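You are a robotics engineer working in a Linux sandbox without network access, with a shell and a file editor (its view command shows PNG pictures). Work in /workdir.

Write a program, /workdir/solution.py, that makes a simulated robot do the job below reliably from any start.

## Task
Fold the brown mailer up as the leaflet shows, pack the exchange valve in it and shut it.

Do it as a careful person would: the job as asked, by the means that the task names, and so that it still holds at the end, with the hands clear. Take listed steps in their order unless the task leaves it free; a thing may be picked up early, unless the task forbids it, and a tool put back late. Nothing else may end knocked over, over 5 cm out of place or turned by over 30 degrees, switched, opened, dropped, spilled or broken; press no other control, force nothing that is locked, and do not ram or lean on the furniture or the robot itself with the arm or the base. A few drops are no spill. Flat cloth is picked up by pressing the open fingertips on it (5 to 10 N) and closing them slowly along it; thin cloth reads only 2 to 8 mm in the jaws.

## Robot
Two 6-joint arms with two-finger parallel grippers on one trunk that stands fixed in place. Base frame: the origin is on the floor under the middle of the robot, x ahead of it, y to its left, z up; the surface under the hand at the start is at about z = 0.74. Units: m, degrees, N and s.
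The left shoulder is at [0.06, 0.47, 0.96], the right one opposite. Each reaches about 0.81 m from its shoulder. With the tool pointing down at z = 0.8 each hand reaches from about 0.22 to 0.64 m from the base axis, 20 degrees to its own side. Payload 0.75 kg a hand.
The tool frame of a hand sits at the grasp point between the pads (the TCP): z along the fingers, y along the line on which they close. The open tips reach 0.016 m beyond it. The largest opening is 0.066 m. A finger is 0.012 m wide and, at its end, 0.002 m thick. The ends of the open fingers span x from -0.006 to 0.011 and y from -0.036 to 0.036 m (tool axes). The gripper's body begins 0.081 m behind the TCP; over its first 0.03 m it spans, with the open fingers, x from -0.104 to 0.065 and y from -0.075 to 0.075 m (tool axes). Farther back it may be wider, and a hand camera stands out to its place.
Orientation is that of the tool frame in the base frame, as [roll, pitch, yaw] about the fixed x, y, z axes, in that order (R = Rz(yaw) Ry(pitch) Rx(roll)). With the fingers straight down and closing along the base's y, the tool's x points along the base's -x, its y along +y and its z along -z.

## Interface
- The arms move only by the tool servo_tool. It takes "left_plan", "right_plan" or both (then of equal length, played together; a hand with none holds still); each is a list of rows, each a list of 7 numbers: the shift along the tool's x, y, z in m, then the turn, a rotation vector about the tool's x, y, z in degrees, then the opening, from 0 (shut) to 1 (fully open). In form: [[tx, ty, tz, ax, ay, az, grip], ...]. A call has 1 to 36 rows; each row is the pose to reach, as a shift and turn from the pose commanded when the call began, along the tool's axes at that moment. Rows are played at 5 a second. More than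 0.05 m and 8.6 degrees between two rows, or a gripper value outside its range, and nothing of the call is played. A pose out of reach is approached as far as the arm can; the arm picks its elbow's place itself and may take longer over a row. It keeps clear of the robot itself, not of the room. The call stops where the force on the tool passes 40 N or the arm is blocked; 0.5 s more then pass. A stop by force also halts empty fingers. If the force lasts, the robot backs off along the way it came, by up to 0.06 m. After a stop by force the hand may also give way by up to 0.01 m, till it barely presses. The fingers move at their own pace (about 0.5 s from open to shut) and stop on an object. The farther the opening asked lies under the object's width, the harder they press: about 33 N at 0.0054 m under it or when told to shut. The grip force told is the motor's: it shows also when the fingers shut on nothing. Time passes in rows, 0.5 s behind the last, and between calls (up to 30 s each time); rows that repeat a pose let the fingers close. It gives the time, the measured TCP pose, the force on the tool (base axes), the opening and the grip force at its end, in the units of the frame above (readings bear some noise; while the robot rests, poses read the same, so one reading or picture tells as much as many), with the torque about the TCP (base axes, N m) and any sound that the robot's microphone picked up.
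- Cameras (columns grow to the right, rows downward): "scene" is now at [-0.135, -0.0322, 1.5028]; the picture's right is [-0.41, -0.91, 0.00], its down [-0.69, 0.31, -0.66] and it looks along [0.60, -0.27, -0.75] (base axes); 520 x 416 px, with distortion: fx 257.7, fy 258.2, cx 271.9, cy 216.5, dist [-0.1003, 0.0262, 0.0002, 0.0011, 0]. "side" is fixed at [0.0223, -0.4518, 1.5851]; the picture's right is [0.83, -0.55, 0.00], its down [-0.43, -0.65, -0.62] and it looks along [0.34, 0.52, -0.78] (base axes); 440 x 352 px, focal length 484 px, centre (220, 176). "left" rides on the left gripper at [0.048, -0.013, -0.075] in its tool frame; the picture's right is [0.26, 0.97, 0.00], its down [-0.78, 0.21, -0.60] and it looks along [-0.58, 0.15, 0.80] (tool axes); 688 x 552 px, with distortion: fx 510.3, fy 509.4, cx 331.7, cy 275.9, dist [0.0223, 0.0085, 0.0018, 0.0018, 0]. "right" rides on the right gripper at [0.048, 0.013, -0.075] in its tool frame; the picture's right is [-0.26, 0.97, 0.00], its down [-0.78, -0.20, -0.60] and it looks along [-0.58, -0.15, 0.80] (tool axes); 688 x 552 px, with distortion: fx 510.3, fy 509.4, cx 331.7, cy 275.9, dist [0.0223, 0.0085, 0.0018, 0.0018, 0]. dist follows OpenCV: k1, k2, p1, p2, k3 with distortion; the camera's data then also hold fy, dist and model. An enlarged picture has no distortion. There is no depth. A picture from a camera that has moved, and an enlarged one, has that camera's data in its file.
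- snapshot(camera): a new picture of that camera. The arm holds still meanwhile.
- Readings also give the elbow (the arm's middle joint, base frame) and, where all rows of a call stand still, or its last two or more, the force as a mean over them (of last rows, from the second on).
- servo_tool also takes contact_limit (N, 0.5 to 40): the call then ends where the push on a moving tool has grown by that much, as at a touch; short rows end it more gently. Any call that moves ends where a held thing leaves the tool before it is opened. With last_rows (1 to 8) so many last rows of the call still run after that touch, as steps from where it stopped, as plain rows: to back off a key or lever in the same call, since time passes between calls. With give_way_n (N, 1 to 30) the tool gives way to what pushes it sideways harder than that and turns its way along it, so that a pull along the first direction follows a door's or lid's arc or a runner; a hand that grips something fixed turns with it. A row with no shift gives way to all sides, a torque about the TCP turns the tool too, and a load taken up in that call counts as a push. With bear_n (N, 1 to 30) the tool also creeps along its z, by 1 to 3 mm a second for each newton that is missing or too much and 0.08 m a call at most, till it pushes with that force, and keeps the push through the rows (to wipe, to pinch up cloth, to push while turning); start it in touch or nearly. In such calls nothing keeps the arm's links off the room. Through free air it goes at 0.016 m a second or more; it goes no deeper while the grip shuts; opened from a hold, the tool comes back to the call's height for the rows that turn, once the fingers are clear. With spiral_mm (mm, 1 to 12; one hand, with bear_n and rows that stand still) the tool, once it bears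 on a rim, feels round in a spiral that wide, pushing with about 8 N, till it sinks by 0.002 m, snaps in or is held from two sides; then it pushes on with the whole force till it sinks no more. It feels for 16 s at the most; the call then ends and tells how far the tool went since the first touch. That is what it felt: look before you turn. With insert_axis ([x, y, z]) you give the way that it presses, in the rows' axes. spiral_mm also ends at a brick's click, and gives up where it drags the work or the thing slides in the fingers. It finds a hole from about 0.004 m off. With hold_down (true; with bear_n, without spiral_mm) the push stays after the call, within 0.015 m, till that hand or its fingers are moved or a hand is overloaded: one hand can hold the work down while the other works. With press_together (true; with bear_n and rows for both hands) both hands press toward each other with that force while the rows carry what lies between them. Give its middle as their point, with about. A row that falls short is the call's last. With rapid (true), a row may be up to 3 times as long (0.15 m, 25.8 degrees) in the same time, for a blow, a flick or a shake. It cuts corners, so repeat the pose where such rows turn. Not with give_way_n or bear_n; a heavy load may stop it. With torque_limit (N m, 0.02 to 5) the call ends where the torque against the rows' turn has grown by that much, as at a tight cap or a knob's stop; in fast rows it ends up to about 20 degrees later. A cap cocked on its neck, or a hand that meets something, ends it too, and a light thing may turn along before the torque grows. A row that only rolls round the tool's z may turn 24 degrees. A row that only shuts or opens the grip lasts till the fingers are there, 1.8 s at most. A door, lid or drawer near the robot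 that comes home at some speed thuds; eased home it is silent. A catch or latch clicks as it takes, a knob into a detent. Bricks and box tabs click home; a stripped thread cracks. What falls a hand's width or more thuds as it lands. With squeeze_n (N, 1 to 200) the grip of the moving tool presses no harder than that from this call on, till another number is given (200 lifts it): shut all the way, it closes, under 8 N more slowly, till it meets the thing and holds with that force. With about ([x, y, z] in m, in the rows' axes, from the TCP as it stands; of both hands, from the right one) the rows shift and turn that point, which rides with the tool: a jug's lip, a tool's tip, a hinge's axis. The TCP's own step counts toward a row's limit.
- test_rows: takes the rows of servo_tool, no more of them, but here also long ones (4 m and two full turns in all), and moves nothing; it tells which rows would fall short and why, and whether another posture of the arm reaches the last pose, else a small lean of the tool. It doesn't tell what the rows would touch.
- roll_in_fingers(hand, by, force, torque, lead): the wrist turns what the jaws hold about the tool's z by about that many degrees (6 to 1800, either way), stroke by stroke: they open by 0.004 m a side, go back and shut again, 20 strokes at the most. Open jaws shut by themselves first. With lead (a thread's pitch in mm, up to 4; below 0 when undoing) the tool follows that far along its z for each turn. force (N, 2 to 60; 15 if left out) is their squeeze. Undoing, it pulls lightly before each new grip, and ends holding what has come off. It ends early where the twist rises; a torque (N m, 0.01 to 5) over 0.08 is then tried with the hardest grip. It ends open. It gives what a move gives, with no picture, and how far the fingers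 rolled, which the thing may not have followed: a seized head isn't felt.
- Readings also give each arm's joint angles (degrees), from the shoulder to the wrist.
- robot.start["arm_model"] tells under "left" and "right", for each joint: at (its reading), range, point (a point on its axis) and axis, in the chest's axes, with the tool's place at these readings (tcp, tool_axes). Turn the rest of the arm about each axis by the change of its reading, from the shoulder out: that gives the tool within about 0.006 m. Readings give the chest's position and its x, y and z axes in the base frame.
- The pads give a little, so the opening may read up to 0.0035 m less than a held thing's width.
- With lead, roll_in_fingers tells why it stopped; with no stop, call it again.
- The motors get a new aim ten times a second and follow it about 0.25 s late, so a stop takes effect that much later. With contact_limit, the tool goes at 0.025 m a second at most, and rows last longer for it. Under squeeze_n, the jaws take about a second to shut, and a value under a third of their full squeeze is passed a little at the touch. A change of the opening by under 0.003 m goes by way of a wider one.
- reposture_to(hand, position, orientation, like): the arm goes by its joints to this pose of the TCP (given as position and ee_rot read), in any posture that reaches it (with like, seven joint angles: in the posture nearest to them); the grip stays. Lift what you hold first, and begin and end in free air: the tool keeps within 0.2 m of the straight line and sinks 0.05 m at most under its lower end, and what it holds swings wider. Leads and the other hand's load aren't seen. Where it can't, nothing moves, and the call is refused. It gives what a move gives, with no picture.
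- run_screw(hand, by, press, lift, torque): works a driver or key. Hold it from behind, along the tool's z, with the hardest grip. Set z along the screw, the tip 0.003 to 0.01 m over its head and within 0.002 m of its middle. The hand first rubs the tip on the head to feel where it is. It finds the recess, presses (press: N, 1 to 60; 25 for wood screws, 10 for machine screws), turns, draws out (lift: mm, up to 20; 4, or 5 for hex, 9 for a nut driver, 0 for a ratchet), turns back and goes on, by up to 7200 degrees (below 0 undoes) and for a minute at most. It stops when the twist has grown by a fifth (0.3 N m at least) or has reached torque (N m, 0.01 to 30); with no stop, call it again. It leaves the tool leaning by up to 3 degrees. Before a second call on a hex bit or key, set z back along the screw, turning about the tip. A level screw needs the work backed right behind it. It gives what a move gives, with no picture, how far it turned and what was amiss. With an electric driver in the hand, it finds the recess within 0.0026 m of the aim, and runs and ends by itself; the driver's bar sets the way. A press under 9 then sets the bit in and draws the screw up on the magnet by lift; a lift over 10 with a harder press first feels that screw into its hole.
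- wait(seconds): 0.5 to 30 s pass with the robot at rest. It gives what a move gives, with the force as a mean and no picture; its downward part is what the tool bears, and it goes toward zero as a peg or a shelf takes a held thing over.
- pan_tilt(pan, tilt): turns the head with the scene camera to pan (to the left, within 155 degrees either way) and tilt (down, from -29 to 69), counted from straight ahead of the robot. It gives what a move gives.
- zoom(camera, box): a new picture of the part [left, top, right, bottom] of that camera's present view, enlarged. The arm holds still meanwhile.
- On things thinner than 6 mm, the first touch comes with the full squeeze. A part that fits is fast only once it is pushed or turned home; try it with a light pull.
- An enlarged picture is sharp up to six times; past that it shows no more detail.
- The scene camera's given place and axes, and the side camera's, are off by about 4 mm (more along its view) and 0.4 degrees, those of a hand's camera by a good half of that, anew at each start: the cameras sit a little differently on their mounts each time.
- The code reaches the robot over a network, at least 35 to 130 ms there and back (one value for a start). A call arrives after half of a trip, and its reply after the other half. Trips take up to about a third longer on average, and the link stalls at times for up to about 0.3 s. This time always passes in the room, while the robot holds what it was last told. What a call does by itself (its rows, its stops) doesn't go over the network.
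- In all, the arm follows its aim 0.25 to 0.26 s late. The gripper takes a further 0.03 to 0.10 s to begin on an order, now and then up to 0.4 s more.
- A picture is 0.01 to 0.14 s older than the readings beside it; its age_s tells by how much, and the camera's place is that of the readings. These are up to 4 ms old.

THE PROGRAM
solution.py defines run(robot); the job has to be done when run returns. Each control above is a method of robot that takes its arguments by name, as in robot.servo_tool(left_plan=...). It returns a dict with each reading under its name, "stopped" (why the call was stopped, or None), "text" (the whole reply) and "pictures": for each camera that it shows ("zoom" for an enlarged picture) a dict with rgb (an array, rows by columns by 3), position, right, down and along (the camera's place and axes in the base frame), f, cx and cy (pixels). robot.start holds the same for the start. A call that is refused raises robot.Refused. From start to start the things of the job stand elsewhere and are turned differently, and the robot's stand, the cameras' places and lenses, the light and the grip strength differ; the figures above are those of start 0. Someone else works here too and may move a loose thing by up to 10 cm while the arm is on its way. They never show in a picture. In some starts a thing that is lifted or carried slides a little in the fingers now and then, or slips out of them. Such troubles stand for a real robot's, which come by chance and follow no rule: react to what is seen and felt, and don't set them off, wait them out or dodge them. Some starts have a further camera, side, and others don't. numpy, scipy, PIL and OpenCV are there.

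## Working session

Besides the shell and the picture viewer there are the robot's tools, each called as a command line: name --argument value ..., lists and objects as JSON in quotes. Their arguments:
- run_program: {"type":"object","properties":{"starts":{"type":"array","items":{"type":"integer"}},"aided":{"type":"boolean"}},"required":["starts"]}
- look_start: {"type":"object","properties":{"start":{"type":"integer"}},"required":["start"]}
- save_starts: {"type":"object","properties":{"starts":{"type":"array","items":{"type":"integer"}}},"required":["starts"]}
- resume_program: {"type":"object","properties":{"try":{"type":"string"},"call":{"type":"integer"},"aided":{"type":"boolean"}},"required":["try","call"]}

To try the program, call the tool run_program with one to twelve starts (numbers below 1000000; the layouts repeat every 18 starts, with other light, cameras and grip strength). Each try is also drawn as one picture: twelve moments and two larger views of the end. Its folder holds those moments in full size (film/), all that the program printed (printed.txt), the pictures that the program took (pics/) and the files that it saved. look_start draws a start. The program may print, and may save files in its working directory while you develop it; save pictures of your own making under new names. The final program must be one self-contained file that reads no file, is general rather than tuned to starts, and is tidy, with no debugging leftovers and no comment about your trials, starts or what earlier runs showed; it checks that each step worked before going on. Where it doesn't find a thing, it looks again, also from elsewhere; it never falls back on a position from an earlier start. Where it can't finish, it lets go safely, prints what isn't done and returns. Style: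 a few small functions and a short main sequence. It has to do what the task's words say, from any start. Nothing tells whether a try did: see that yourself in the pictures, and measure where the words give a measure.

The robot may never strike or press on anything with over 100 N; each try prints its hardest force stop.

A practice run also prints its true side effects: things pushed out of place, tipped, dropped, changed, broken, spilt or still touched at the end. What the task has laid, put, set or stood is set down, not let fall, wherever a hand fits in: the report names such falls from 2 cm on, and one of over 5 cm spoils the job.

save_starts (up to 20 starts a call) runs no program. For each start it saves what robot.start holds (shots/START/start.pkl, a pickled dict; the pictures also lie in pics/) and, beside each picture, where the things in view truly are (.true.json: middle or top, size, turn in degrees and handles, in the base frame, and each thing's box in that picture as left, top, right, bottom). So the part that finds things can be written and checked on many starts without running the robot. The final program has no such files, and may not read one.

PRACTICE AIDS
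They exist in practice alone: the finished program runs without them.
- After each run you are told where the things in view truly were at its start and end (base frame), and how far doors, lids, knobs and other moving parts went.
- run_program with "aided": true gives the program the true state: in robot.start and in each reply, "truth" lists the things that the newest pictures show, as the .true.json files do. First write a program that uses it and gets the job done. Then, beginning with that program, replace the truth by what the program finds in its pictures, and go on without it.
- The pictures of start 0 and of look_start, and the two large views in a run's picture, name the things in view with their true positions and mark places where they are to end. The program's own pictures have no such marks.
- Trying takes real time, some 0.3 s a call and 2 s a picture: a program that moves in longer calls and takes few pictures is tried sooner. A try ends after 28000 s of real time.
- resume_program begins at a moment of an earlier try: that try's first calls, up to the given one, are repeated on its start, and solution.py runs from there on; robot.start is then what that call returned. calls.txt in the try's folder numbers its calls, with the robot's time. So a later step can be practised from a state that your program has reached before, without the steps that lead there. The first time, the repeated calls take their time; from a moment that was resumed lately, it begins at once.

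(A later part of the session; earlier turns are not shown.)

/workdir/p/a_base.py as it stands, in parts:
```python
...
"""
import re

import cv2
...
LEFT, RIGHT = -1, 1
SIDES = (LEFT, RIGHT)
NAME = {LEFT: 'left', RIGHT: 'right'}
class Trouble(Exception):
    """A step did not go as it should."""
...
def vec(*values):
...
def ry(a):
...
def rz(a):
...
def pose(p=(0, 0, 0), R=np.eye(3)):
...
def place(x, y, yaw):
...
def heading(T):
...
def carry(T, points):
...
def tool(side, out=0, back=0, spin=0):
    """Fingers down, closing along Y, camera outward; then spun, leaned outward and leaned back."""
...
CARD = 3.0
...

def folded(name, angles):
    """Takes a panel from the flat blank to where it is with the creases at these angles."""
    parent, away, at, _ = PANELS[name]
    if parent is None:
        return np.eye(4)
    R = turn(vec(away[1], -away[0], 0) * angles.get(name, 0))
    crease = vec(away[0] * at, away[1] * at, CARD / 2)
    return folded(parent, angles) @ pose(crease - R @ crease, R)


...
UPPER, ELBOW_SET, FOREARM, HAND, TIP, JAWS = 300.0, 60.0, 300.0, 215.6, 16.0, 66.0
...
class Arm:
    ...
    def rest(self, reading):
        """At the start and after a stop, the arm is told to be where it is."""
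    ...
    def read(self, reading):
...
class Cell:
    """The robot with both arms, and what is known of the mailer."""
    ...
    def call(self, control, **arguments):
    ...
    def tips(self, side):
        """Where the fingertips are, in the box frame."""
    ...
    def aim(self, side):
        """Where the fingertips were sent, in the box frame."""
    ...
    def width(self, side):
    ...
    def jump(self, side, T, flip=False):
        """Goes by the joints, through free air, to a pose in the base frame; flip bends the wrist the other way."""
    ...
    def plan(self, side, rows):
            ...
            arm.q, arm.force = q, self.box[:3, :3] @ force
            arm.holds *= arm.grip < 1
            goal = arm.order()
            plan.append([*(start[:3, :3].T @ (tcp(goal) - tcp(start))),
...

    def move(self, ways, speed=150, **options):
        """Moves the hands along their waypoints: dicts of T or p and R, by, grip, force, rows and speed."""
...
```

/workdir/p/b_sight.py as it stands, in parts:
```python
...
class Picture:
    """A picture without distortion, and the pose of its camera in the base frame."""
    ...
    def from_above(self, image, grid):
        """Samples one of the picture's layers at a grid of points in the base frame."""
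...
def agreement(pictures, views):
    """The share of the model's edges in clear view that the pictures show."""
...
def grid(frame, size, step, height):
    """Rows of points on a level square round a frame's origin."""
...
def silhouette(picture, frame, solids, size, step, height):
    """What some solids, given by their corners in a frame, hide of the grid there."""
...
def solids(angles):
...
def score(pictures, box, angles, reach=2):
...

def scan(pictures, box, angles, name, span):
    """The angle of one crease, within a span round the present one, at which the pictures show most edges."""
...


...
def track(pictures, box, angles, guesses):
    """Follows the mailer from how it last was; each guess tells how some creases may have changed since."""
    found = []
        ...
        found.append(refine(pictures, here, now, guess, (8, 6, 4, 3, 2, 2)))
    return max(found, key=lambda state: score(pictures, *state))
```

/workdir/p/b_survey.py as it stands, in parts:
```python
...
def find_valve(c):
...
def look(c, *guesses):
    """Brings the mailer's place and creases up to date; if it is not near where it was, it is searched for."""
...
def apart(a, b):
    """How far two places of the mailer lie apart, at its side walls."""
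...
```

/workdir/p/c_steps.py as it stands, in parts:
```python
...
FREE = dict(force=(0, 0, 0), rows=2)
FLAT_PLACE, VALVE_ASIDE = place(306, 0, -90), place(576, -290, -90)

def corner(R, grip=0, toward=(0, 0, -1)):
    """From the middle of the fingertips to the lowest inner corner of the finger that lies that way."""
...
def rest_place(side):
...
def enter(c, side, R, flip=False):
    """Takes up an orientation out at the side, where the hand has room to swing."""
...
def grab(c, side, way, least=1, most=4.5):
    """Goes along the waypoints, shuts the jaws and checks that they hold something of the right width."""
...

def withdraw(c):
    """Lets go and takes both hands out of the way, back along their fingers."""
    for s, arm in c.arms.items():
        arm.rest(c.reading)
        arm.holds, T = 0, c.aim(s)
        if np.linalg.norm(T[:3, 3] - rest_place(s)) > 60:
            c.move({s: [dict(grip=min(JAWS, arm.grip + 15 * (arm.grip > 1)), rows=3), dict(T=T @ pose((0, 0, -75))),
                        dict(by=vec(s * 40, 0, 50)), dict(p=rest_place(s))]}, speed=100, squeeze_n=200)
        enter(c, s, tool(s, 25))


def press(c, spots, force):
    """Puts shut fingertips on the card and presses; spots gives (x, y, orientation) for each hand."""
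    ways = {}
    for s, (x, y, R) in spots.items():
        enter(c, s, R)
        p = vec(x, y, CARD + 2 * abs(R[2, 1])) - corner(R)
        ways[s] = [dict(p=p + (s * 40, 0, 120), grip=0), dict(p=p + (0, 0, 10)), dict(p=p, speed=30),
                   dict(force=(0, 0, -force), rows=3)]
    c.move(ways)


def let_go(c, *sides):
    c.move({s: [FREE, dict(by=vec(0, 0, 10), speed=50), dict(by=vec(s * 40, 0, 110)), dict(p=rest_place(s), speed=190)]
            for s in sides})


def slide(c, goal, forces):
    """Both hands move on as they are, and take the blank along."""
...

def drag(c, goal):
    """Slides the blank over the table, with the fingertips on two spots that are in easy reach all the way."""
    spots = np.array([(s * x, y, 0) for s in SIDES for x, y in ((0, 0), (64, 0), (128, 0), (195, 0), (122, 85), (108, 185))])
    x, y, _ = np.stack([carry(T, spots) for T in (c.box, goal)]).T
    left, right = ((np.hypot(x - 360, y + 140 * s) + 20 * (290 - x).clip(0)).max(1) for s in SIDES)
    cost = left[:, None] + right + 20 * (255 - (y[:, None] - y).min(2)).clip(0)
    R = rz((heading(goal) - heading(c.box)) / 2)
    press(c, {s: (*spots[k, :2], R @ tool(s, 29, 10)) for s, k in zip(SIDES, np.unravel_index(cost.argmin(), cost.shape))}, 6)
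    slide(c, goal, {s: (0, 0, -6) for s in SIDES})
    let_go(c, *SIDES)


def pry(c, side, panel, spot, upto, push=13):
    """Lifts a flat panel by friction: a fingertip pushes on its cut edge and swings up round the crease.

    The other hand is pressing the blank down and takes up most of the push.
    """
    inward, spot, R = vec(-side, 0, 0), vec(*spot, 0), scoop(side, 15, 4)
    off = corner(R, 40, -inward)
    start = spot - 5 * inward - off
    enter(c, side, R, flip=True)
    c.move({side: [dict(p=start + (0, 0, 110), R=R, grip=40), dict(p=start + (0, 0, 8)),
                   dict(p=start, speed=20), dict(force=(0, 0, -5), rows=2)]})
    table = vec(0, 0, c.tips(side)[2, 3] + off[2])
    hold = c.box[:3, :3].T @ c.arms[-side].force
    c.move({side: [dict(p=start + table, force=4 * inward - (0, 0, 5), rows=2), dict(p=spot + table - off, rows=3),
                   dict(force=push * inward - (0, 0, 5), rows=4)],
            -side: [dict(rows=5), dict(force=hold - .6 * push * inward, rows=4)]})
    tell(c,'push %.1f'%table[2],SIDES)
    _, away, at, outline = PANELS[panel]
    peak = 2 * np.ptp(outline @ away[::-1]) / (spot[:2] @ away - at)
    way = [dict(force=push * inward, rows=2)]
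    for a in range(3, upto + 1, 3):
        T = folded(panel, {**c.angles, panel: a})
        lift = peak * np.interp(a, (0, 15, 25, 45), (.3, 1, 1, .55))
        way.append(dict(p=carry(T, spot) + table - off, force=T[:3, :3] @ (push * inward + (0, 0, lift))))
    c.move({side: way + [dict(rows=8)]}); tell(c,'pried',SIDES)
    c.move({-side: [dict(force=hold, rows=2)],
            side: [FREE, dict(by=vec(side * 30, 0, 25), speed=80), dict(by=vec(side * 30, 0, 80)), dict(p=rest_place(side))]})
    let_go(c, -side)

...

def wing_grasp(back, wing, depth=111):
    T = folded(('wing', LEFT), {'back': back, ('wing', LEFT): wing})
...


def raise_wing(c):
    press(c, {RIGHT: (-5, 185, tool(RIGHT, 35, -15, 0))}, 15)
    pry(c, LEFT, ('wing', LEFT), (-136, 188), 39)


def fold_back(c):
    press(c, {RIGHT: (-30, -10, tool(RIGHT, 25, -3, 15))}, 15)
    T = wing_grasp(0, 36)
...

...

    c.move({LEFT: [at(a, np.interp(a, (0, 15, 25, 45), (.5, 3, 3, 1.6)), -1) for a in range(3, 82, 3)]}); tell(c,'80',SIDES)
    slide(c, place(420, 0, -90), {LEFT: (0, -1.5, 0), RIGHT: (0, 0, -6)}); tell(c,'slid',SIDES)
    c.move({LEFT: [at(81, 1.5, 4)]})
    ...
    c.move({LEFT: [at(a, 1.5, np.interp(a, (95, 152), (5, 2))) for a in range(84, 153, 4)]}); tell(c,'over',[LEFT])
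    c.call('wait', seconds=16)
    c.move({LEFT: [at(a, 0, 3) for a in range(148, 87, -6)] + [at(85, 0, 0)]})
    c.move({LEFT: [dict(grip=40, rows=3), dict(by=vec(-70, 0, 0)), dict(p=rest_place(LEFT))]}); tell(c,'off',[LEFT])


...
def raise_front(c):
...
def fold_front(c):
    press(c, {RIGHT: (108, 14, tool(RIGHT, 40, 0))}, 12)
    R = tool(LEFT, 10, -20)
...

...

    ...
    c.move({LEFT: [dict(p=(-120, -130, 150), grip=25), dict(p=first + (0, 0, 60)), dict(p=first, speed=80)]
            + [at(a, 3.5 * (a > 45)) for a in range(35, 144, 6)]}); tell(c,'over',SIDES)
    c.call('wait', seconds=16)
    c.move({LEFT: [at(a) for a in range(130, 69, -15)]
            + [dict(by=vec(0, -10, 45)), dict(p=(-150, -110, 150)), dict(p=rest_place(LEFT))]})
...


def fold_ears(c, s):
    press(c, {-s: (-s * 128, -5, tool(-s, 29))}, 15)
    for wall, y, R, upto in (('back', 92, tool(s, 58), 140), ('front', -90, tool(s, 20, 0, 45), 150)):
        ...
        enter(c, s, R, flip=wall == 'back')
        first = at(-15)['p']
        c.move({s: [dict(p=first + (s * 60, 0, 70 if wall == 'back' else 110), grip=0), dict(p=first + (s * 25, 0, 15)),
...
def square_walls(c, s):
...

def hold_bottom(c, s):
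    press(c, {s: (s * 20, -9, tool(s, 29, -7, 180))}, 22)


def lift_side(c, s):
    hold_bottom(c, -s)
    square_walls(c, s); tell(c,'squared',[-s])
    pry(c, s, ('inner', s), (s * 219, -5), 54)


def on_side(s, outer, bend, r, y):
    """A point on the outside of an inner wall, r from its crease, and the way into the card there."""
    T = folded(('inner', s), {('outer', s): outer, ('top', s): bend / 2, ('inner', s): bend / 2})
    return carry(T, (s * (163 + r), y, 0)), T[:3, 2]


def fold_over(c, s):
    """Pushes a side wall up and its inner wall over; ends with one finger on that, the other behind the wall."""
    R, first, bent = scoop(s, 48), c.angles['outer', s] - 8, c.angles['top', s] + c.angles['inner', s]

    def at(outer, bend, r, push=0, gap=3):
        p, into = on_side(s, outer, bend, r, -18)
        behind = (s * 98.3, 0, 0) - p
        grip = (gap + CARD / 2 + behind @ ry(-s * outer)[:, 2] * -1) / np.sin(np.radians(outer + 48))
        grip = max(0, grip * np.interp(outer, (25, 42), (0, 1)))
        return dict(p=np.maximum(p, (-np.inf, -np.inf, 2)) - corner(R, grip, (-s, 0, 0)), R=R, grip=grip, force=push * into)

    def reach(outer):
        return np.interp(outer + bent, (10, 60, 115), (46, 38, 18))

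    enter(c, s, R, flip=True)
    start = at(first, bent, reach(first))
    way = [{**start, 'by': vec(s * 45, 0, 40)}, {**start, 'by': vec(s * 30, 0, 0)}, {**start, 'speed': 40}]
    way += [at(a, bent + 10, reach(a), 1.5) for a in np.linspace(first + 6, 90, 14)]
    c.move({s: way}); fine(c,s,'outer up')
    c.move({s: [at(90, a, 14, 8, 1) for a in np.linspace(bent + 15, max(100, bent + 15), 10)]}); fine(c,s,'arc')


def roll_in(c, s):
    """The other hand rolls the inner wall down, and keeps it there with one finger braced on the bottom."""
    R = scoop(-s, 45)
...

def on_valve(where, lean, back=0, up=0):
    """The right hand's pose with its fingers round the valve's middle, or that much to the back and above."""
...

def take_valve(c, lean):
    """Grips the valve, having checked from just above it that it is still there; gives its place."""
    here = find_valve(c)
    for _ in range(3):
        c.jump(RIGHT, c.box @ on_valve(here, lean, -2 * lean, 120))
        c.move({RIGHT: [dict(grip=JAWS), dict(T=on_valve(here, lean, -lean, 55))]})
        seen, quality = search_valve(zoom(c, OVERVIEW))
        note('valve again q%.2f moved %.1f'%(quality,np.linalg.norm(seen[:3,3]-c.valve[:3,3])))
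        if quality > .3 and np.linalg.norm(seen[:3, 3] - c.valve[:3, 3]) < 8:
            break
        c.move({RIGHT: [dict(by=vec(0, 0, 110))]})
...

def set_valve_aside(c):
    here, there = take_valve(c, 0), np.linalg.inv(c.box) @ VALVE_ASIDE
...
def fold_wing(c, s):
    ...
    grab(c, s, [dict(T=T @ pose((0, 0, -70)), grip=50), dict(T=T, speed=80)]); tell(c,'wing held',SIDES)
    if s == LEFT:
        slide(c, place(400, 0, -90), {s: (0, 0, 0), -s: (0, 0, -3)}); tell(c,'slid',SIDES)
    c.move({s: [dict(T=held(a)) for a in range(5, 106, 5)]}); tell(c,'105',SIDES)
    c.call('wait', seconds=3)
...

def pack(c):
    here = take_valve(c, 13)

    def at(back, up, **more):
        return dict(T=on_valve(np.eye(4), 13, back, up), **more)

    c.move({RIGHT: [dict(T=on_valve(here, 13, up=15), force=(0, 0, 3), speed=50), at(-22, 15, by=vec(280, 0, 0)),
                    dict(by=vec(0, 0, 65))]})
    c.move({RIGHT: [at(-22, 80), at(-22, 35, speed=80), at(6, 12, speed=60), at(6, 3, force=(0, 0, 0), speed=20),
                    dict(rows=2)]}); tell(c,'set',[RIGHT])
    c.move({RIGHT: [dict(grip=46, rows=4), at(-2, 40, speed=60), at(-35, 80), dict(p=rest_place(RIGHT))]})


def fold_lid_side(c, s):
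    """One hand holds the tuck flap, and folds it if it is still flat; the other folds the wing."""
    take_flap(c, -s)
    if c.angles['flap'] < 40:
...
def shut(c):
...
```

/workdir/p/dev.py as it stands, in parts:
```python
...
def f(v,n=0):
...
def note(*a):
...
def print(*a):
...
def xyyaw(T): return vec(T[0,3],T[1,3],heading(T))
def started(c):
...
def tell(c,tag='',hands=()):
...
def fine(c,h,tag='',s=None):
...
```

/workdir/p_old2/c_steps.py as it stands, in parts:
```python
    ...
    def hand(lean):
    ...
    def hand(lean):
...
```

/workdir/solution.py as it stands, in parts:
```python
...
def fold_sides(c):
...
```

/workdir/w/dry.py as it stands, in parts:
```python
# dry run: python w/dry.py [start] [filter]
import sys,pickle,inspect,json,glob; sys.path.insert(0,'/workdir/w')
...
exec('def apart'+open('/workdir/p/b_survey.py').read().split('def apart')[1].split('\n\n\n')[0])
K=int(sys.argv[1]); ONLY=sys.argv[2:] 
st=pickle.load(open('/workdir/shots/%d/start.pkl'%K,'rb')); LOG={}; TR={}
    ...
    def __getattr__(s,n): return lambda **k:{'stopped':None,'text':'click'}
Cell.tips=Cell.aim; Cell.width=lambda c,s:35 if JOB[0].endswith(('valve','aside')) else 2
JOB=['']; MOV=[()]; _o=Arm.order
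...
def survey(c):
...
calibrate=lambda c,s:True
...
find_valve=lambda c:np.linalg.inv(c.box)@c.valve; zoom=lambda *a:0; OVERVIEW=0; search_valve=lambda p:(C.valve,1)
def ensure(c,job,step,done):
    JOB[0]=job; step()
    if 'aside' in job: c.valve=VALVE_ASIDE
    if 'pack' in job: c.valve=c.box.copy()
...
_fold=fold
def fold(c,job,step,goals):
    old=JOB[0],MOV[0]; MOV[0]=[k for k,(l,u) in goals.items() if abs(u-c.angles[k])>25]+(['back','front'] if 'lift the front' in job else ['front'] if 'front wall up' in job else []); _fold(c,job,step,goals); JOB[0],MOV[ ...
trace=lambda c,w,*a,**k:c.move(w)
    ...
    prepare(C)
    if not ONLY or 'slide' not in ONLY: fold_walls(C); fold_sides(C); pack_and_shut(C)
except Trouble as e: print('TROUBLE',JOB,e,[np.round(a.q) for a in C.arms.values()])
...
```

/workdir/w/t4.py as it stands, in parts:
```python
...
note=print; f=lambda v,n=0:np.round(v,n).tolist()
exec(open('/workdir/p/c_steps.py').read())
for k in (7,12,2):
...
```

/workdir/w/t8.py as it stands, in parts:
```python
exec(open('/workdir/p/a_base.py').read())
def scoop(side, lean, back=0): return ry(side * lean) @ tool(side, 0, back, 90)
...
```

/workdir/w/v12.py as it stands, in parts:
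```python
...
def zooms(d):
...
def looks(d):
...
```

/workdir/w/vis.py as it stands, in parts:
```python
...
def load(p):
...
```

```bash
cd /workdir && cp -r p p_old3 && python - <<'E'
s=open('p/c_steps.py').read()
def swap(start,end,new):
    global s
    a=s.index(start); b=s.index(end,a+1) if end else len(s)
    s=s[:a]+new+s[b:]
def rep(a,b,n=1):
    global s
    assert s.count(a)==n,(a,s.count(a)); s=s.replace(a,b)

swap('def withdraw(','def let_go(','''def withdraw(c):
    """Lets go and takes both hands out of the way, back along their fingers."""
    for arm in c.arms.values():
        arm.rest(c.reading)
        arm.holds = 0
    for s, arm in c.arms.items():
        T = c.aim(s)
        if np.linalg.norm(T[:3, 3] - rest_place(s)) > 60:
            c.move({s: [dict(grip=min(JAWS, arm.grip + 15 * (arm.grip > 1)), rows=3), dict(T=T @ pose((0, 0, -75))),
                        dict(by=vec(s * 40, 0, 50)), dict(p=rest_place(s))]}, speed=100, squeeze_n=200)
        enter(c, s, tool(s, 25))


def press(c, spots, force):
    """Puts shut fingertips on the card and presses; spots gives a point and an orientation for each hand."""
    ways = {}
    for s, (spot, R) in spots.items():
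        enter(c, s, R)
        p = vec(0, 0, 2 * abs(R[2, 1])) + spot - corner(R)
        ways[s] = [dict(p=(p[0] + s * 40, p[1], 125), grip=0), dict(p=p + (0, 0, 10)), dict(p=p, speed=30),
                   dict(force=(0, 0, -force), rows=3)]
    c.move(ways)


''')
swap('def drag(','def wing_grasp(','''def drag(c, goal):
    """Slides the mailer over the table, with the fingertips on two spots that are in easy reach all the way."""
    flat = [(128, 0), (195, 0)] + [(0, 0), (64, 0), (122, 85), (108, 185)] * (c.angles['back'] < 20)
    spots = np.array([(s * x, y, CARD) if c.angles['outer', s] < 45 else (s * 95, -25, 61) for s in SIDES for x, y in flat])
    x, y, _ = np.stack([carry(T, spots) for T in (c.box, goal)]).T
    left, right = ((np.hypot(x - 360, y + 140 * s) + 20 * (290 - x).clip(0)).max(1) for s in SIDES)
    cost = left[:, None] + right + 20 * (255 - (y[:, None] - y).min(2)).clip(0)
    R = rz((heading(goal) - heading(c.box)) / 2)
    back = 10 if c.angles['back'] < 20 else -5
    press(c, {s: (spots[k], R @ tool(s, 29, back)) for s, k in zip(SIDES, np.unravel_index(cost.argmin(), cost.shape))}, 6)
    slide(c, goal, {s: (0, 0, -6) for s in SIDES})
    let_go(c, *SIDES)


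def scoop(side, lean, back=0):
    """Closing along X with the camera to the back, leaned so that the outer finger is a ramp."""
    return ry(side * lean) @ tool(side, 0, back, 90)


def push_edge(c, side, spot, R):
    """Sets the outer fingertip on the table and pushes it against a cut edge; the other hand takes up the push.

    Gives the way from the spot on the edge to the middle of the fingertips.
    """
    inward, hold = vec(-side, 0, 0), c.box[:3, :3].T @ c.arms[-side].force
    off = -corner(R, 40, -inward)
    start = spot - 5 * inward + off
    enter(c, side, R, flip=True)
    c.move({side: [dict(p=start + (0, 0, 110), grip=40), dict(p=start + (0, 0, 8)), dict(p=start, speed=20),
                   dict(force=(0, 0, -5), rows=2)]})
    off[2] = c.tips(side)[2, 3]
    c.move({side: [dict(p=spot - 5 * inward + off, force=4 * inward - (0, 0, 5), rows=2), dict(p=spot + off, rows=3),
                   dict(force=13 * inward - (0, 0, 5), rows=4)],
            -side: [dict(rows=5), dict(force=hold - 8 * inward, rows=4)]})
    tell(c,'push',SIDES)
    return off


def raise_wing(c):
    """Lifts the left wing by friction: the fingertip keeps pushing on its edge and swings up round the crease."""
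    wing, spot = ('wing', LEFT), vec(-136, 188, 0)
    press(c, {RIGHT: ((-5, 185, CARD), tool(RIGHT, 35, -15))}, 15)
    off, way = push_edge(c, LEFT, spot, scoop(LEFT, 15, 4)), [dict(force=(13, 0, 0), rows=2)]
    for a in range(3, 40, 3):
        T = folded(wing, {wing: a})
        way.append(dict(p=carry(T, spot) + off, force=T[:3, :3] @ (13, 0, np.interp(a, (0, 15, 25, 45), (1.3, 4.3, 4.3, 2.4)))))
    c.move({LEFT: way + [dict(rows=8)]}); tell(c,'pried',SIDES)
    c.move({LEFT: [FREE, dict(by=vec(-30, 0, 25), speed=80), dict(by=vec(-30, 0, 80)), dict(p=rest_place(LEFT))],
            RIGHT: [dict(force=(0, 0, -15), rows=2)]})
    let_go(c, RIGHT)


''')
a=s.index('def raise_wing(c):\n    press(c, {RIGHT: (-5'); s=s[:a]+s[s.index('def fold_back('):]
rep("press(c, {RIGHT: (-30, -10, tool(RIGHT, 25, -3, 15))}, 15)","press(c, {RIGHT: ((-30, -10, CARD), tool(RIGHT, 25, -3, 15))}, 15)")
rep("""    c.call('wait', seconds=16)
    c.move({LEFT: [at(a, 0, 3) for""","""    press(c, {RIGHT: ((20, 11, 34), tool(RIGHT, 25, 5))}, 3); tell(c,'touch',SIDES)
    c.move({RIGHT: [dict(by=vec(0, -7, -12), force=(0, 0, -6), speed=20), dict(rows=3)]}); tell(c,'F6',SIDES)
    c.move({RIGHT: [dict(force=(0, 0, -12), rows=3), dict(rows=3)]}); tell(c,'F12',SIDES)
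    c.call('wait', seconds=12); tell(c,'held',[RIGHT])
    c.move({RIGHT: [FREE, dict(by=vec(0, 10, 20), speed=50)]})
    let_go(c, RIGHT)
    c.move({LEFT: [at(a, 0, 3) for""")
rep("press(c, {RIGHT: (108, 14, tool(RIGHT, 40, 0))}, 12)","press(c, {RIGHT: ((108, 14, CARD), tool(RIGHT, 40))}, 14)")
rep("""[at(a, 3.5 * (a > 45)) for a in range(35, 144, 6)]}); tell(c,'over',SIDES)
    c.call('wait', seconds=16)
    c.move({LEFT: [at(a) for a in range(130, 69, -15)]""","""[at(a, 3.5 * (a > 45)) for a in range(36, 157, 6)]}); tell(c,'over',SIDES)
    c.move({LEFT: [at(156, 8), dict(rows=3)]}); tell(c,'F8',SIDES)
    c.call('wait', seconds=12); tell(c,'held',[LEFT])
    c.move({LEFT: [at(a) for a in range(145, 69, -15)]""")
rep("press(c, {-s: (-s * 128, -5, tool(-s, 29))}, 15)","press(c, {-s: ((-s * 128, -5, CARD), tool(-s, 29))}, 15)")
rep("first = at(-15)['p']","first = at(min(0, c.angles[ear]) - 15)['p']")
swap('def hold_bottom(','def on_valve(','''def hold_bottom(c, s):
    press(c, {s: ((s * 25, -9, CARD), tool(s, 29, -7, 180))}, 22)


def lift_side(c, s):
    """Wedges a finger under the edge of a flat side and breaks the crease of its outer wall."""
    def at(a):
        return dict(p=carry(folded(('outer', s), {('outer', s): a}), (s * 196, -5, 0)) + off, force=(0, 0, 0))

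    hold_bottom(c, -s)
    square_walls(c, s); tell(c,'squared',[-s])
    off = push_edge(c, s, vec(s * 219, -5, 0), scoop(s, 45))
    c.move({s: [at(a) for a in range(3, 76, 4)] + [dict(rows=5)], -s: [dict(force=(0, 0, -22), rows=10)]}); fine(c,s,'lifted')
    c.move({s: [at(a) for a in range(65, 19, -9)] + [dict(by=vec(s * 70, 0, 40)), dict(p=rest_place(s))]})
    let_go(c, -s)


def on_side(s, angles, r, R, push=0, gap=None):
    """A fingertip on an inner wall, r from its crease; with gap, the other finger is so far behind the outer wall."""
    T = folded(('inner', s), dict(zip(side_creases(s), angles)))
    p = carry(T, (s * (163 + r), -25, 0))
    grip = 0 if gap is None else min(JAWS, (gap + max(0, 99.8 - s * p[0])) / abs(R[0, 1]))
    return dict(p=p - corner(R, grip, (-s, 0, 0)), R=R, grip=grip, force=push * T[:3, 2])


def crease_side(c, s):
    """Pushes a side wall up and breaks the crease at its top, by a push close to that crease."""
    R, (outer, top, inner) = scoop(s, 50), (c.angles[name] for name in side_creases(s))
    start = on_side(s, (max(3, outer - 10), top, inner), 44, R)
    hold_bottom(c, -s)
    enter(c, s, R, flip=True)
    c.move({s: [{**start, 'by': vec(s * 50, 0, 15)}, {**start, 'speed': 60}]
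            + [on_side(s, (a, top + 5, inner + 5), 40, R, 1.5) for a in np.linspace(outer, 90, 10)]}); fine(c,s,'outer up')
    c.move({s: [{**on_side(s, (90, 8, 10), 12, R), 'speed': 60}] + [on_side(s, (90, a, 14), 12, R, 9) for a in range(16, 89, 8)]}); fine(c,s,'arc')
    c.move({s: [dict(force=(-s * 4, 0, -20), rows=3), dict(rows=2)]})
    c.call('wait', seconds=6); fine(c,s,'bar')
    c.move({s: [FREE, dict(by=vec(s * 10, 0, 15), speed=60), dict(p=(s * 175, -25, 85), speed=80), dict(p=rest_place(s))]})
    let_go(c, -s)


def roll_side(c, s):
    """Rolls the inner wall down between the fingers, pinches the two walls together and works the tabs home."""
    outer, top, inner = (c.angles[name] for name in side_creases(s))
    bend, R = top + inner, scoop(s, 22, 4)
    start = on_side(s, (outer - 14, bend / 2, bend / 2), 35, R, gap=32)
    way = [{**start, 'by': vec(s * 30, 0, 25)}, {**start, 'speed': 60}]
    for k in np.linspace(.2, 1, 5):
        half = bend / 2 + 5 * k
        way.append(on_side(s, (outer - 14 + (104 - outer) * k, half, half), 35, R, 1.5, 32 - 25 * k * k))
    hold_bottom(c, -s)
    enter(c, s, R)
    c.move({s: way}); fine(c,s,'up')
    way = []
    for a in np.linspace(bend + 18, 175, 11):
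        top = np.interp(a, (76, 100, 155, 178), (66, 86, 86, 68))
        way.append(on_side(s, (90, top, a - top), np.interp(a, (105, 150), (35, 45)),
                           scoop(s, np.interp(a, (90, 140), (22, 3)), 4), 3, np.interp(a, (76, 110), (7, 0))))
    grab(c, s, way + [dict(grip=0, by=vec(s * 2, 0, 1), rows=4)], 6, 16); fine(c,s,'pinch')
    c.move({s: [dict(rows=3), dict(force=(0, 0, -19), rows=3), dict(by=vec(0, 0, -7), speed=10), dict(rows=3)]}, squeeze_n=14); fine(c,s,'slid')
    c.move({s: [dict(force=(0, 0, -10), rows=5), dict(R=scoop(s, -7, 4), rows=6), dict(rows=3)]}, squeeze_n=200); fine(c,s,'rocked')
    c.move({s: [dict(R=scoop(s, 0, 4), grip=20, force=(0, 0, 0), rows=4), dict(rows=2)]}); fine(c,s,'open')
    R = tool(s, 5, -8)
    p = vec(s * 91, -25, 62) - R[:, 0] * 2.5
    c.move({s: [dict(by=vec(0, 0, 75)), dict(p=p + (0, 0, 20), R=R, grip=0), dict(p=p, speed=40),
                dict(force=(0, 0, -25), rows=4), dict(rows=6)]}); fine(c,s,'pressed')
    let_go(c, s)
    let_go(c, -s)


''')
swap('def take_valve(','def set_valve_aside(','''def take_valve(c, lean):
    """Grips the valve by its middle, having looked again from just above it; gives its place."""
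    c.jump(RIGHT, c.box @ on_valve(find_valve(c), lean, up=115))
    here = find_valve(c)
    grab(c, RIGHT, [dict(T=on_valve(here, lean, up=100), grip=JAWS), dict(rows=2), dict(T=on_valve(here, lean, up=45)),
                    dict(T=on_valve(here, lean), speed=80), dict(rows=2)], 31, 39); tell(c,'grip',[RIGHT])
    return here


''')
swap('def pack(','def fold_lid_side(','''def pack(c):
    """Carries the valve low over the table to the box's side, then over the wall and down between the walls."""
    def at(back, up, **more):
        return dict(T=on_valve(np.eye(4), 13, back, up), **more)

    here = take_valve(c, 13)
    c.move({RIGHT: [dict(T=on_valve(here, 13, up=15), force=(0, 0, 3), speed=50)]})
    if here[0, 3] > 130:
        c.move({RIGHT: [dict(by=vec(max(0, 280 - here[0, 3]), 0, 0)), at(-22, 15, by=vec(280, 0, 0))]})
        look(c)
    c.move({RIGHT: [dict(by=vec(0, 0, 65)), at(-22, 80), at(-22, 35, speed=80), at(6, 12, speed=60),
                    at(6, 3, force=(0, 0, 0), speed=20), dict(rows=2)]}); tell(c,'set',[RIGHT])
    c.move({RIGHT: [dict(grip=46, rows=4), at(-2, 40, speed=60), at(-35, 80), dict(p=rest_place(RIGHT))]})


''')
open('p/c_steps.py','w').write(s)

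s=open('p/a_base.py').read()
rep('''def folded(name''','''def side_creases(side):
    return ('outer', side), ('top', side), ('inner', side)


def folded(name''')
rep("            arm.holds *= arm.grip < 1\n","            arm.holds *= arm.grip < 1\n")
open('p/a_base.py','w').write(s)

s=open('p/b_sight.py').read()
rep('''def scan(''','''def cover(picture, box, angles):
    """How many square cm of brown the model covers in a picture, less those of anything else."""
    image = (2 * picture.layers[..., 2] - 1) * picture.layers[..., 3]
    return .16 * (picture.from_above(image, grid(box, 400, 4, CARD)) * silhouette(picture, box, solids(angles), 400, 4, CARD)).sum()


def scan(''')
rep("key=lambda state: score(pictures, *state))","key=lambda state: score(pictures, *state) + cover(pictures[0], *state))")
open('p/b_sight.py','w').write(s)
E
cat > w/v13.py <<'E'
from v12 import *
SH=lambda k:k if isinstance(k,str) else 'LR'[k[1]>0]+''.join(w[0] for w in k[0].split())
for d in sorted(sum([glob.glob('/workdir/runs/%s_start*'%r) for r in sys.argv[1:]],[])):
    Z=dict(zooms(d))
    for L in looks(d):
        ks=[k for g in L['guesses'] for k in g if k[0]=='outer']
        if not ks or L['n'] not in Z: continue
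        s=ks[0][1]; p=Picture(load(Z[L['n']]),L['head']); box,ang=L['before']; t=time.process_time()
        G=[dict(zip(side_creases(s),g)) for g in ([ang[k] for k in side_creases(s)],(3,3,3),(35,5,5),(50,52,15),(50,40,65),(90,90,90))]
        for g in G: g.update({k:ang[k] for k in ('front','back',('front ear',s),('back ear',s))})
        b,a=track([p],box,ang,G); T=L['true'][1]
        print(d[-11:],L['n'],'true',[round(T[k]) for k in side_creases(s)],'got',[round(a[k]) for k in side_creases(s)],np.round(xyyaw(np.linalg.inv(b)@L['W']@place(*L['true'][0])),1),'q%.2f'%agreement([p],[(p.pose,b,a)]),' '.join('%s%+d'%(SH(k),a[k]-T[k]) for k in T if abs(a[k]-T[k])>6 and k not in side_creases(s)),'t%.1f'%(time.process_time()-t))
E
cd w; python v13.py 063 065 066
```

```text
/063_start0 191 true [3, 9, 8] got [3, 8, 8] [-0.6 -0.7 -0.2] q0.95  t4.1
/063_start0 215 true [52, 40, 66] got [51, 43, 65] [-0.4 -0.4  0.2] q0.95 Lbe+16 t3.9
/063_start0 237 true [45, 73, -2] got [46, 37, 41] [-1.  -0.7 -0.2] q0.91  t3.8
063_start12 201 true [3, 17, 3] got [3, 6, 14] [-0.4 -0.9 -0. ] q0.97  t3.7
063_start12 225 true [90, 87, 93] got [89, 96, 84] [ 0.2 -0.6  0. ] q0.95 Lbe+8 t3.8
063_start12 249 true [0, 2, 9] got [0, 12, -3] [ 0.2 -0.3  0. ] q0.95 Lfe+6 Lbe+7 Lt+10 Li-10 t3.9
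063_start12 273 true [49, 58, 50] got [51, 48, 57] [0.  1.3 0.1] q0.96 Rfe+10 t3.7
063_start12 295 true [51, 64, -2] got [55, 15, 48] [-0.   1.  -0.1] q0.97 Rbe+7 t4.0
063_start14 174 true [3, 6, 15] got [4, 2, 16] [ 0.5  0.6 -0.2] q0.97  t4.3
063_start14 198 true [50, 29, 71] got [48, 34, 67] [ 0.5 -0.4 -0.3] q0.96 Lbe+6 t3.8
063_start14 208 true [50, 30, 71] got [50, 28, 74] [ 0.7 -0.3 -0.5] q0.95 Lbe+8 t4.0
/063_start2 173 true [4, 16, 7] got [5, 12, 9] [ 0.1  0.1 -0.1] q0.94  t3.9
/063_start2 195 true [47, 41, 24] got [46, 47, 21] [ 0.3 -0.5  0.1] q0.90  t3.7
/063_start2 205 true [44, 41, 24] got [43, 47, 20] [ 0.1  0.3 -0.1] q0.92  t3.9
/063_start6 174 true [50, 46, 15] got [50, 49, 16] [-0.  -0.1 -0.1] q0.94  t4.1
/063_start6 198 true [90, 88, 92] got [89, 95, 84] [-0.5  0.4 -0.2] q0.93 Lfe+6 Lbe+8 t4.2
/063_start6 222 true [2, 0, 0] got [2, -1, 0] [-0.2  0.6 -0.1] q0.95 Lfe+6 Lbe+8 Lt+8 Li-8 t4.1
/063_start6 246 true [5, 4, 11] got [6, 2, 11] [ 0.1  1.2 -0.1] q0.96  t3.7
/063_start6 270 true [90, 95, 86] got [90, 95, 95] [0.2 1.5 0. ] q0.98 Rbe+9 t4.1
/063_start9 187 true [3, 8, 9] got [2, 14, 3] [-0.7  0.  -0.1] q0.93  t3.8
/063_start9 211 true [50, 34, 69] got [50, 40, 65] [-0.7 -0.5  0.1] q0.94 Lbe+19 t3.8
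/063_start9 233 true [51, 50, 33] got [53, 21, 63] [-1.   0.3 -0.1] q0.89  t3.9
```

```bash
cd /workdir && cat > p/d_main.py <<'E'


# ---------------------------------------------------------------- the job

# Where the mailer stands for each part of the work, and how far from there it may be.
FLAT_STAGE, WALL_STAGE, LID_STAGE = (place(306, 0, -90), 12), (WALL_PLACE, 40), (place(400, 0, -90), 16)
# A side's three creases when it is flat, lifted, creased, half rolled and latched.
SIDE_STATES = ((3, 3, 3), (35, 5, 5), (50, 52, 15), (50, 40, 65), (90, 90, 90))


def centre(c, where, slack):
    """Slides the mailer to a place unless it is near there, or a half-folded side leaves nowhere to press."""
    for _ in range(3):
        if apart(c.box, where) > slack and not any(10 < c.angles['outer', s] < 80 for s in SIDES):
            drag(c, where)
            look(c)


def ensure(c, job, stage, step, done, tries=4):
    """Does a step, again if need be, until done() finds that it has worked."""
    for _ in range(tries):
        try:
            if stage:
                centre(c, *stage)
            step()
        except (Trouble, c.robot.Refused) as trouble:
            print(f'{job}: {trouble}')
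            withdraw(c)
        if done():
            return note('done: '+job)
    raise Trouble(f'could not {job}')


def fold(c, job, stage, step, goals):
    """Makes sure of a fold; goals gives, for each crease, the least angle that will do and the usual one."""
    def done():
        look(c, {name: c.angles[name] for name in goals}, {name: usual for name, (_, usual) in goals.items()})
        return all(c.angles[name] >= least for name, (least, _) in goals.items())

    ensure(c, job, stage, step, done)


def prepare(c):
    def valve_aside():
        look(c)
        find_valve(c)
        return np.linalg.norm((c.valve - VALVE_ASIDE)[:3, 3]) < 30

    survey(c); started(c)
    for s in SIDES:
        if not any(calibrate(c, s) for _ in range(3)):
            raise Trouble(f'could not calibrate the {NAME[s]} arm')
    ensure(c, 'set the valve aside', None, lambda: set_valve_aside(c), valve_aside, tries=6)


def fold_walls(c):
    def back():
        if c.angles['wing', LEFT] < 7:
            fold(c, 'lift a wing', FLAT_STAGE, lambda: raise_wing(c), {('wing', LEFT): (7, 12)})
        fold_back(c)

    fold(c, 'fold the back wall up', FLAT_STAGE, back, {'back': (72, 90), ('wing', LEFT): (-20, 2)})
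    fold(c, 'lift the front wall', WALL_STAGE, lambda: raise_front(c), {'front': (35, 55), 'back': (60, 86)})
    fold(c, 'fold the front wall up', WALL_STAGE, lambda: fold_front(c), {'front': (74, 88)})
    for s in SIDES:
        fold(c, f'fold the {NAME[s]} ears in', WALL_STAGE, lambda: fold_ears(c, s),
             {('back ear', s): (65, 82), ('front ear', s): (65, 88), 'back': (60, 82), 'front': (55, 79)})


def fold_side(c, s):
    def step():
        outer, top, inner = (c.angles[name] for name in side_creases(s))
        (lift_side if outer < 15 else crease_side if outer + top + inner < 85 else roll_side)(c, s)

    def latched():
        around = {name: c.angles[name] for name in ('front', 'back', ('front ear', s), ('back ear', s))}
        look(c, *({**around, **dict(zip(side_creases(s), state))} for state in SIDE_STATES))
        return c.angles['outer', s] > 82 and c.angles['top', s] + c.angles['inner', s] > 160

    ensure(c, f'roll the {NAME[s]} side into its slots', WALL_STAGE, step, latched, tries=8)


def pack_and_shut(c):
    def packed():
        look(c)
        valve = find_valve(c); note('valve in box',f(xyyaw(valve)))
        return np.all(abs(carry(valve, block((-66, 66), (-25, 25), (0,)))) < (94, 60, 1))

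    ensure(c, 'pack the valve', LID_STAGE, lambda: pack(c), packed, tries=6)
    for s in SIDES:
        fold(c, f'fold the tuck flap and the {NAME[s]} wing', LID_STAGE, lambda: fold_lid_side(c, s),
             {'flap': (40, 54), ('wing', s): (80, 92)})
    fold(c, 'shut the lid', LID_STAGE, lambda: shut(c), {'lid': (84, 92), 'flap': (0, 88), 'back': (0, 90)})


def run(robot):
    c = Cell(robot)
    try:
        prepare(c)
        fold_walls(c)
        for s in SIDES:
            fold_side(c, s)
        pack_and_shut(c)
        c.call('wait',seconds=5); look(c); print('ALL DONE')
    except (Trouble, robot.Refused) as trouble:
        print(f'Not finished: {trouble}')
        withdraw(c)
E
python - <<'E'
s=open('p/c_steps.py').read()
def rep(a,b,n=1):
    global s
    assert s.count(a)==n,(a,s.count(a)); s=s.replace(a,b)
rep("FLAT_PLACE, VALVE_ASIDE = place(306, 0, -90), place(576, -290, -90)","WALL_PLACE, VALVE_ASIDE = place(420, 0, -90), place(576, -290, -90)")
rep("slide(c, place(420, 0, -90),","slide(c, WALL_PLACE,")
rep("""    if s == LEFT:
        slide(c, place(400, 0, -90), {s: (0, 0, 0), -s: (0, 0, -3)}); tell(c,'slid',SIDES)
""","")
rep('''    for arm in c.arms.values():
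        arm.rest(c.reading)
        arm.holds = 0
    for s, arm in c.arms.items():
''','''    for arm in c.arms.values():
        loaded, arm.holds = 20 < arm.holds < c.width(arm.side), 0
        arm.rest(c.reading)
        if loaded:
            with contextlib.suppress(Trouble):
                c.move({arm.side: [dict(by=vec(0, 0, 12 - c.aim(arm.side)[2, 3]), grip=0)]}, contact_limit=15)
            arm.rest(c.reading)
    for s, arm in c.arms.items():
''')
rep('"""Lets go and takes both hands out of the way, back along their fingers."""','"""Sets the valve down if it is held, lets go and takes both hands out of the way, back along their fingers."""')
open('p/c_steps.py','w').write(s)
s=open('p/a_base.py').read()
rep("import re\n","import contextlib\nimport re\n")
open('p/a_base.py','w').write(s)
s=open('w/dry.py').read()
rep("Cell.width=lambda c,s:35 if JOB[0].endswith(('valve','aside')) else 2","Cell.width=lambda c,s:35 if JOB[0].endswith(('valve','aside')) else 9 if JOB[0].startswith('roll_') else 2")
rep("""def ensure(c,job,step,done):
    JOB[0]=job; step()
""","""f=xyyaw=lambda *a:0
block=lambda xs,ys,zs:np.zeros((1,3))
def fold_side(c,s):
    for fn,st in ((lift_side,1),(crease_side,2),(roll_side,3),(roll_side,4)):
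        JOB[0]='%s %s%d'%(fn.__name__,NAME[s],st); MOV[0]=side_creases(s); fn(c,s); c.angles.update(zip(side_creases(s),SIDE_STATES[st]))
    MOV[0]=()
def ensure(c,job,stage,step,done,tries=0):
    JOB[0]='centre '+job
    if stage: centre(c,*stage)
    JOB[0]=job; step()
    if 'back wall' in job and DRIFT: c.box=place(*DRIFT)
""")
rep("def fold(c,job,step,goals):","def fold(c,job,stage,step,goals):")
rep("_fold(c,job,step,goals)","_fold(c,job,stage,step,goals)")
rep("fold_walls(C); fold_sides(C); pack_and_shut(C)","fold_walls(C); [fold_side(C,s) for s in SIDES]; pack_and_shut(C)")
rep("K=int(sys.argv[1]);","import os; DRIFT=eval(os.environ.get('DRIFT','0'))\nK=int(sys.argv[1]);")
open('w/dry.py','w').write(s)
E
cat p/e4.py; time python w/dry.py 14
```

```text
def run(robot):
    c = Cell(robot)
    try:
        prepare(c)
        fold_walls(c)
        fold_sides(c)
        pack_and_shut(c)
        c.call('wait',seconds=5); look(c); print('ALL DONE')
    except (Trouble, robot.Refused) as trouble:
        print(f'Not finished: {trouble}')
        withdraw(c)
set the valve aside 1 N q1<52 q3 0..27 q4 53..82 q5 -85..-6 step 7 leaflet -3@[195,310,12]
centre fold the back wall  -1 N q1<33 q3 33..64 q4 32..67 q5 -107..-82 step 6 
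centre fold the back wall  1 N q1<40 q3 32..53 q4 37..69 q5 -97..-81 step 7 
lift a wing 1 N q1<53 q3 31..47 q4 26..44 q5 -105..-76 step 10 
lift a wing -1 F q1<51 q3 -164..-162 q4 -70..-56 q5 19..27 step 9 
fold the back wall up 1 N q1<53 q3 16..28 q4 26..68 q5 -103..-57 step 8 
fold the back wall up -1 F q1<56 q3 -124..-69 q4 -84..-55 q5 -41..157 step 9 leaflet 3@[-106,182,15] table 2@[-121,179,14]
lift the front wall -1 F q1<53 q3 -98..-69 q4 -80..-64 q5 18..82 step 8 
lift the front wall 1 N q1<58 q3 -94..13 q4 36..83 q5 -44..60 step 8 slab 31@[40,-75,47]
fold the front wall up 1 N q1<42 q3 45..66 q4 36..63 q5 -112..-97 step 4 
fold the front wall up -1 N q1<53 q3 -20..0 q4 38..51 q5 -64..-11 step 9 
fold the left ears in 1 N q1<37 q3 32..46 q4 33..62 q5 -93..-82 step 4 
fold the left ears in -1 F q1<49 q3 -116..-23 q4 -70..-30 q5 12..56 step 10 
fold the left ears in -1 N q1<37 q3 21..29 q4 30..63 q5 -126..-105 step 3 front 5@[-65,-34,33]
fold the right ears in -1 N q1<37 q3 32..46 q4 33..62 q5 -93..-82 step 4 
fold the right ears in 1 F q1<49 q3 -116..-24 q4 -70..-30 q5 13..56 step 11 valve 11@[131,81,32]
fold the right ears in 1 N q1<36 q3 21..30 q4 29..63 q5 -126..-104 step 3 
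lift_side left1 1 N q1<44 q3 27..35 q4 26..54 q5 84..112 step 5 
lift_side left1 -1 N q1<41 q3 36..67 q4 25..62 q5 -104..-80 step 7 Lwing 0@[-118,80,125] front 8@[-80,-80,42] Lfront ear 5@[-80,-61,42]
lift_side left1 -1 F q1<35 q3 -128..-102 q4 -64..-42 q5 -48..-17 step 5 
crease_side left2 1 N q1<44 q3 27..35 q4 26..54 q5 84..112 step 5 
crease_side left2 -1 F q1<34 q3 -123..-94 q4 -66..-39 q5 -49..-26 step 5 
roll_side left3 1 N q1<44 q3 27..35 q4 26..54 q5 84..112 step 5 
roll_side left3 -1 N q1<49 q3 -3..29 q4 44..69 q5 -174..-38 step 7 Lfront ear 0@[-95,-32,11] hand 17@[-95,-32,11]
roll_side left4 1 N q1<44 q3 27..35 q4 26..54 q5 84..112 step 5 
roll_side left4 -1 N q1<49 q3 -3..29 q4 43..69 q5 -174..-38 step 7 Lfront ear 0@[-95,-32,11] hand 17@[-95,-32,11]
lift_side right1 -1 N q1<44 q3 27..35 q4 26..54 q5 84..112 step 5 Ltop 7@[-22,-9,5] Linner 7@[-22,-9,5]
lift_side right1 1 N q1<41 q3 36..67 q4 25..62 q5 -104..-80 step 7 Rwing 0@[118,69,125] front 7@[80,-61,42] Rfront ear 6@[80,-61,42]
lift_side right1 1 F q1<35 q3 -128..-102 q4 -64..-42 q5 -48..-17 step 5 
crease_side right2 -1 N q1<44 q3 27..35 q4 26..54 q5 84..112 step 5 Ltop 7@[-22,-9,5] Linner 7@[-22,-9,5]
crease_side right2 1 F q1<34 q3 -123..-94 q4 -66..-39 q5 -49..-26 step 5 
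roll_side right3 -1 N q1<44 q3 27..35 q4 26..54 q5 84..112 step 5 Ltop 7@[-22,-9,5] Linner 7@[-22,-9,5]
roll_side right3 1 N q1<49 q3 -3..29 q4 44..69 q5 -174..-38 step 7 Rfront ear 0@[95,-32,11] hand 17@[95,-32,11]
roll_side right4 -1 N q1<44 q3 27..35 q4 26..54 q5 84..112 step 5 Ltop 7@[-22,-9,5] Linner 7@[-22,-9,5]
roll_side right4 1 N q1<49 q3 -3..29 q4 43..69 q5 -174..-38 step 7 Rfront ear 0@[95,-32,11] hand 17@[95,-32,11]
centre pack the valve -1 N q1<29 q3 27..39 q4 28..57 q5 -94..-69 step 5 
centre pack the valve 1 N q1<29 q3 27..39 q4 28..57 q5 -94..-69 step 5 
pack the valve 1 N q1<55 q3 -17..-5 q4 25..67 q5 -66..-24 step 9 leaflet 4@[290,178,12]
fold the tuck flap and the 1 F q1<45 q3 -118..100 q4 -84..-31 q5 -81..89 step 15 lid 1@[55,67,126]
fold the tuck flap and the -1 F q1<45 q3 -102..100 q4 -84..-32 q5 -56..51 step 15 lid 1@[-55,67,126] flap 1@[-52,67,187] Lwing 3@[-52,67,187]
shut the lid 1 N q1<65 q3 46..55 q4 72..87 q5 -128..-110 step 8 back 0@[55,71,31] Rback ear 4@[55,71,31] Router 8@[55,71,31]
shut the lid -1 N q1<50 q3 -60..0 q4 24..75 q5 -63..23 step 14 slab 20@[30,-71,67]
real	1m2.775s
user	1m1.044s
sys	0m0.135s
```

```bash
cd /workdir && python - <<'E'
s=open('p/c_steps.py').read()
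def rep(a,b,n=1):
    global s
    assert s.count(a)==n,(a,s.count(a)); s=s.replace(a,b)
rep("bend, R = top + inner, scoop(s, 22, 4)","bend, R = top + inner, scoop(s, 15, 4)")
rep("""    enter(c, s, R)
    c.move({s: way}); fine(c,s,'up')""","""    enter(c, s, scoop(s, -10, 4))
    c.move({s: way}); fine(c,s,'up')""")
rep("(90, 140), (22, 3))","(90, 140), (15, 3))")
open('p/c_steps.py','w').write(s)
E
cat > p/e4.py <<'E'
E
(DRIFT="(430,-5,-99)" python w/dry.py 14 roll_ _side ears front > w/d1.txt &  DRIFT="(425,5,-82)" python w/dry.py 12 roll_ centre > w/d2.txt; wait); cat w/d1.txt | grep -v "1 N q1<4. q3 2.\.\.3. q4 .* q5 [7-9]"; echo; cat w/d2.txt
```

```text
centre lift the front wall -1 N q1<38 q3 31..58 q4 25..63 q5 -110..-90 step 5 
centre lift the front wall 1 N q1<37 q3 32..52 q4 23..59 q5 -101..-79 step 4 
lift the front wall -1 F q1<53 q3 -98..-69 q4 -80..-64 q5 18..82 step 8 
lift the front wall 1 N q1<58 q3 -94..13 q4 36..83 q5 -44..60 step 8 slab 31@[40,-75,47]
fold the front wall up 1 N q1<42 q3 45..66 q4 36..63 q5 -112..-97 step 4 
fold the front wall up -1 N q1<53 q3 -20..0 q4 38..51 q5 -64..-11 step 9 
fold the left ears in 1 N q1<37 q3 32..46 q4 33..62 q5 -93..-82 step 4 
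fold the left ears in -1 F q1<49 q3 -116..-23 q4 -70..-30 q5 12..56 step 10 
fold the left ears in -1 N q1<37 q3 21..29 q4 30..63 q5 -126..-105 step 3 front 5@[-65,-34,33]
fold the right ears in -1 N q1<37 q3 32..46 q4 33..62 q5 -93..-82 step 4 
fold the right ears in 1 F q1<49 q3 -116..-24 q4 -70..-30 q5 13..56 step 11 valve 11@[131,81,32]
fold the right ears in 1 N q1<36 q3 21..30 q4 29..63 q5 -126..-104 step 3 
lift_side left1 -1 N q1<41 q3 36..67 q4 25..62 q5 -104..-80 step 7 Lwing 0@[-118,80,125] front 8@[-80,-80,42] Lfront ear 5@[-80,-61,42]
lift_side left1 -1 F q1<35 q3 -128..-102 q4 -64..-42 q5 -48..-17 step 5 
crease_side left2 -1 F q1<34 q3 -123..-94 q4 -66..-39 q5 -49..-26 step 5 
roll_side left3 -1 N q1<49 q3 -6..19 q4 48..82 q5 -158..-38 step 7 Lfront ear 0@[-95,-32,11] hand 17@[-95,-32,11]
roll_side left4 -1 N q1<49 q3 -6..19 q4 48..82 q5 -156..-38 step 7 Lfront ear 0@[-95,-32,11] hand 17@[-95,-32,11]
lift_side right1 1 N q1<41 q3 36..67 q4 25..62 q5 -104..-80 step 7 Rwing 0@[118,69,125] front 7@[80,-61,42] Rfront ear 6@[80,-61,42]
lift_side right1 1 F q1<35 q3 -128..-102 q4 -64..-42 q5 -48..-17 step 5 
crease_side right2 1 F q1<34 q3 -123..-94 q4 -66..-39 q5 -49..-26 step 5 
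roll_side right3 1 N q1<49 q3 -6..19 q4 48..82 q5 -158..-38 step 7 Rfront ear 0@[95,-32,11] hand 17@[95,-32,11]
roll_side right4 1 N q1<49 q3 -6..19 q4 48..82 q5 -156..-38 step 7 Rfront ear 0@[95,-32,11] hand 17@[95,-32,11]

centre fold the back wall  -1 N q1<26 q3 22..66 q4 30..84 q5 -130..-80 step 6 
centre fold the back wall  1 N q1<56 q3 27..36 q4 40..73 q5 -91..-33 step 12 
roll_side left3 1 N q1<46 q3 29..36 q4 32..62 q5 77..102 step 4 
roll_side left3 -1 N q1<48 q3 -5..19 q4 44..81 q5 -149..-27 step 7 Lfront ear 0@[-95,-32,11] hand 17@[-95,-32,11]
roll_side left4 1 N q1<46 q3 29..36 q4 32..62 q5 77..102 step 4 
roll_side left4 -1 N q1<48 q3 -5..18 q4 43..81 q5 -146..-27 step 7 Lfront ear 0@[-95,-32,11] hand 17@[-95,-32,11]
roll_side right3 -1 N q1<43 q3 22..32 q4 21..48 q5 93..124 step 6 Ltop 7@[-22,-9,5] Linner 7@[-22,-9,5]
roll_side right3 1 N q1<51 q3 -7..18 q4 50..84 q5 -166..-49 step 7 Rfront ear 0@[95,-32,11] hand 17@[95,-32,11]
roll_side right4 -1 N q1<43 q3 22..32 q4 21..48 q5 93..124 step 6 Ltop 7@[-22,-9,5] Linner 7@[-22,-9,5]
roll_side right4 1 N q1<51 q3 -7..18 q4 50..84 q5 -164..-49 step 7 Rfront ear 0@[95,-32,11] hand 17@[95,-32,11]
centre pack the valve -1 N q1<27 q3 29..40 q4 27..58 q5 -98..-72 step 5 
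centre pack the valve 1 N q1<32 q3 26..38 q4 25..62 q5 -97..-64 step 5 
```

```bash
cd /workdir && ./mk p/e4.py
```

```text
(no output)
```

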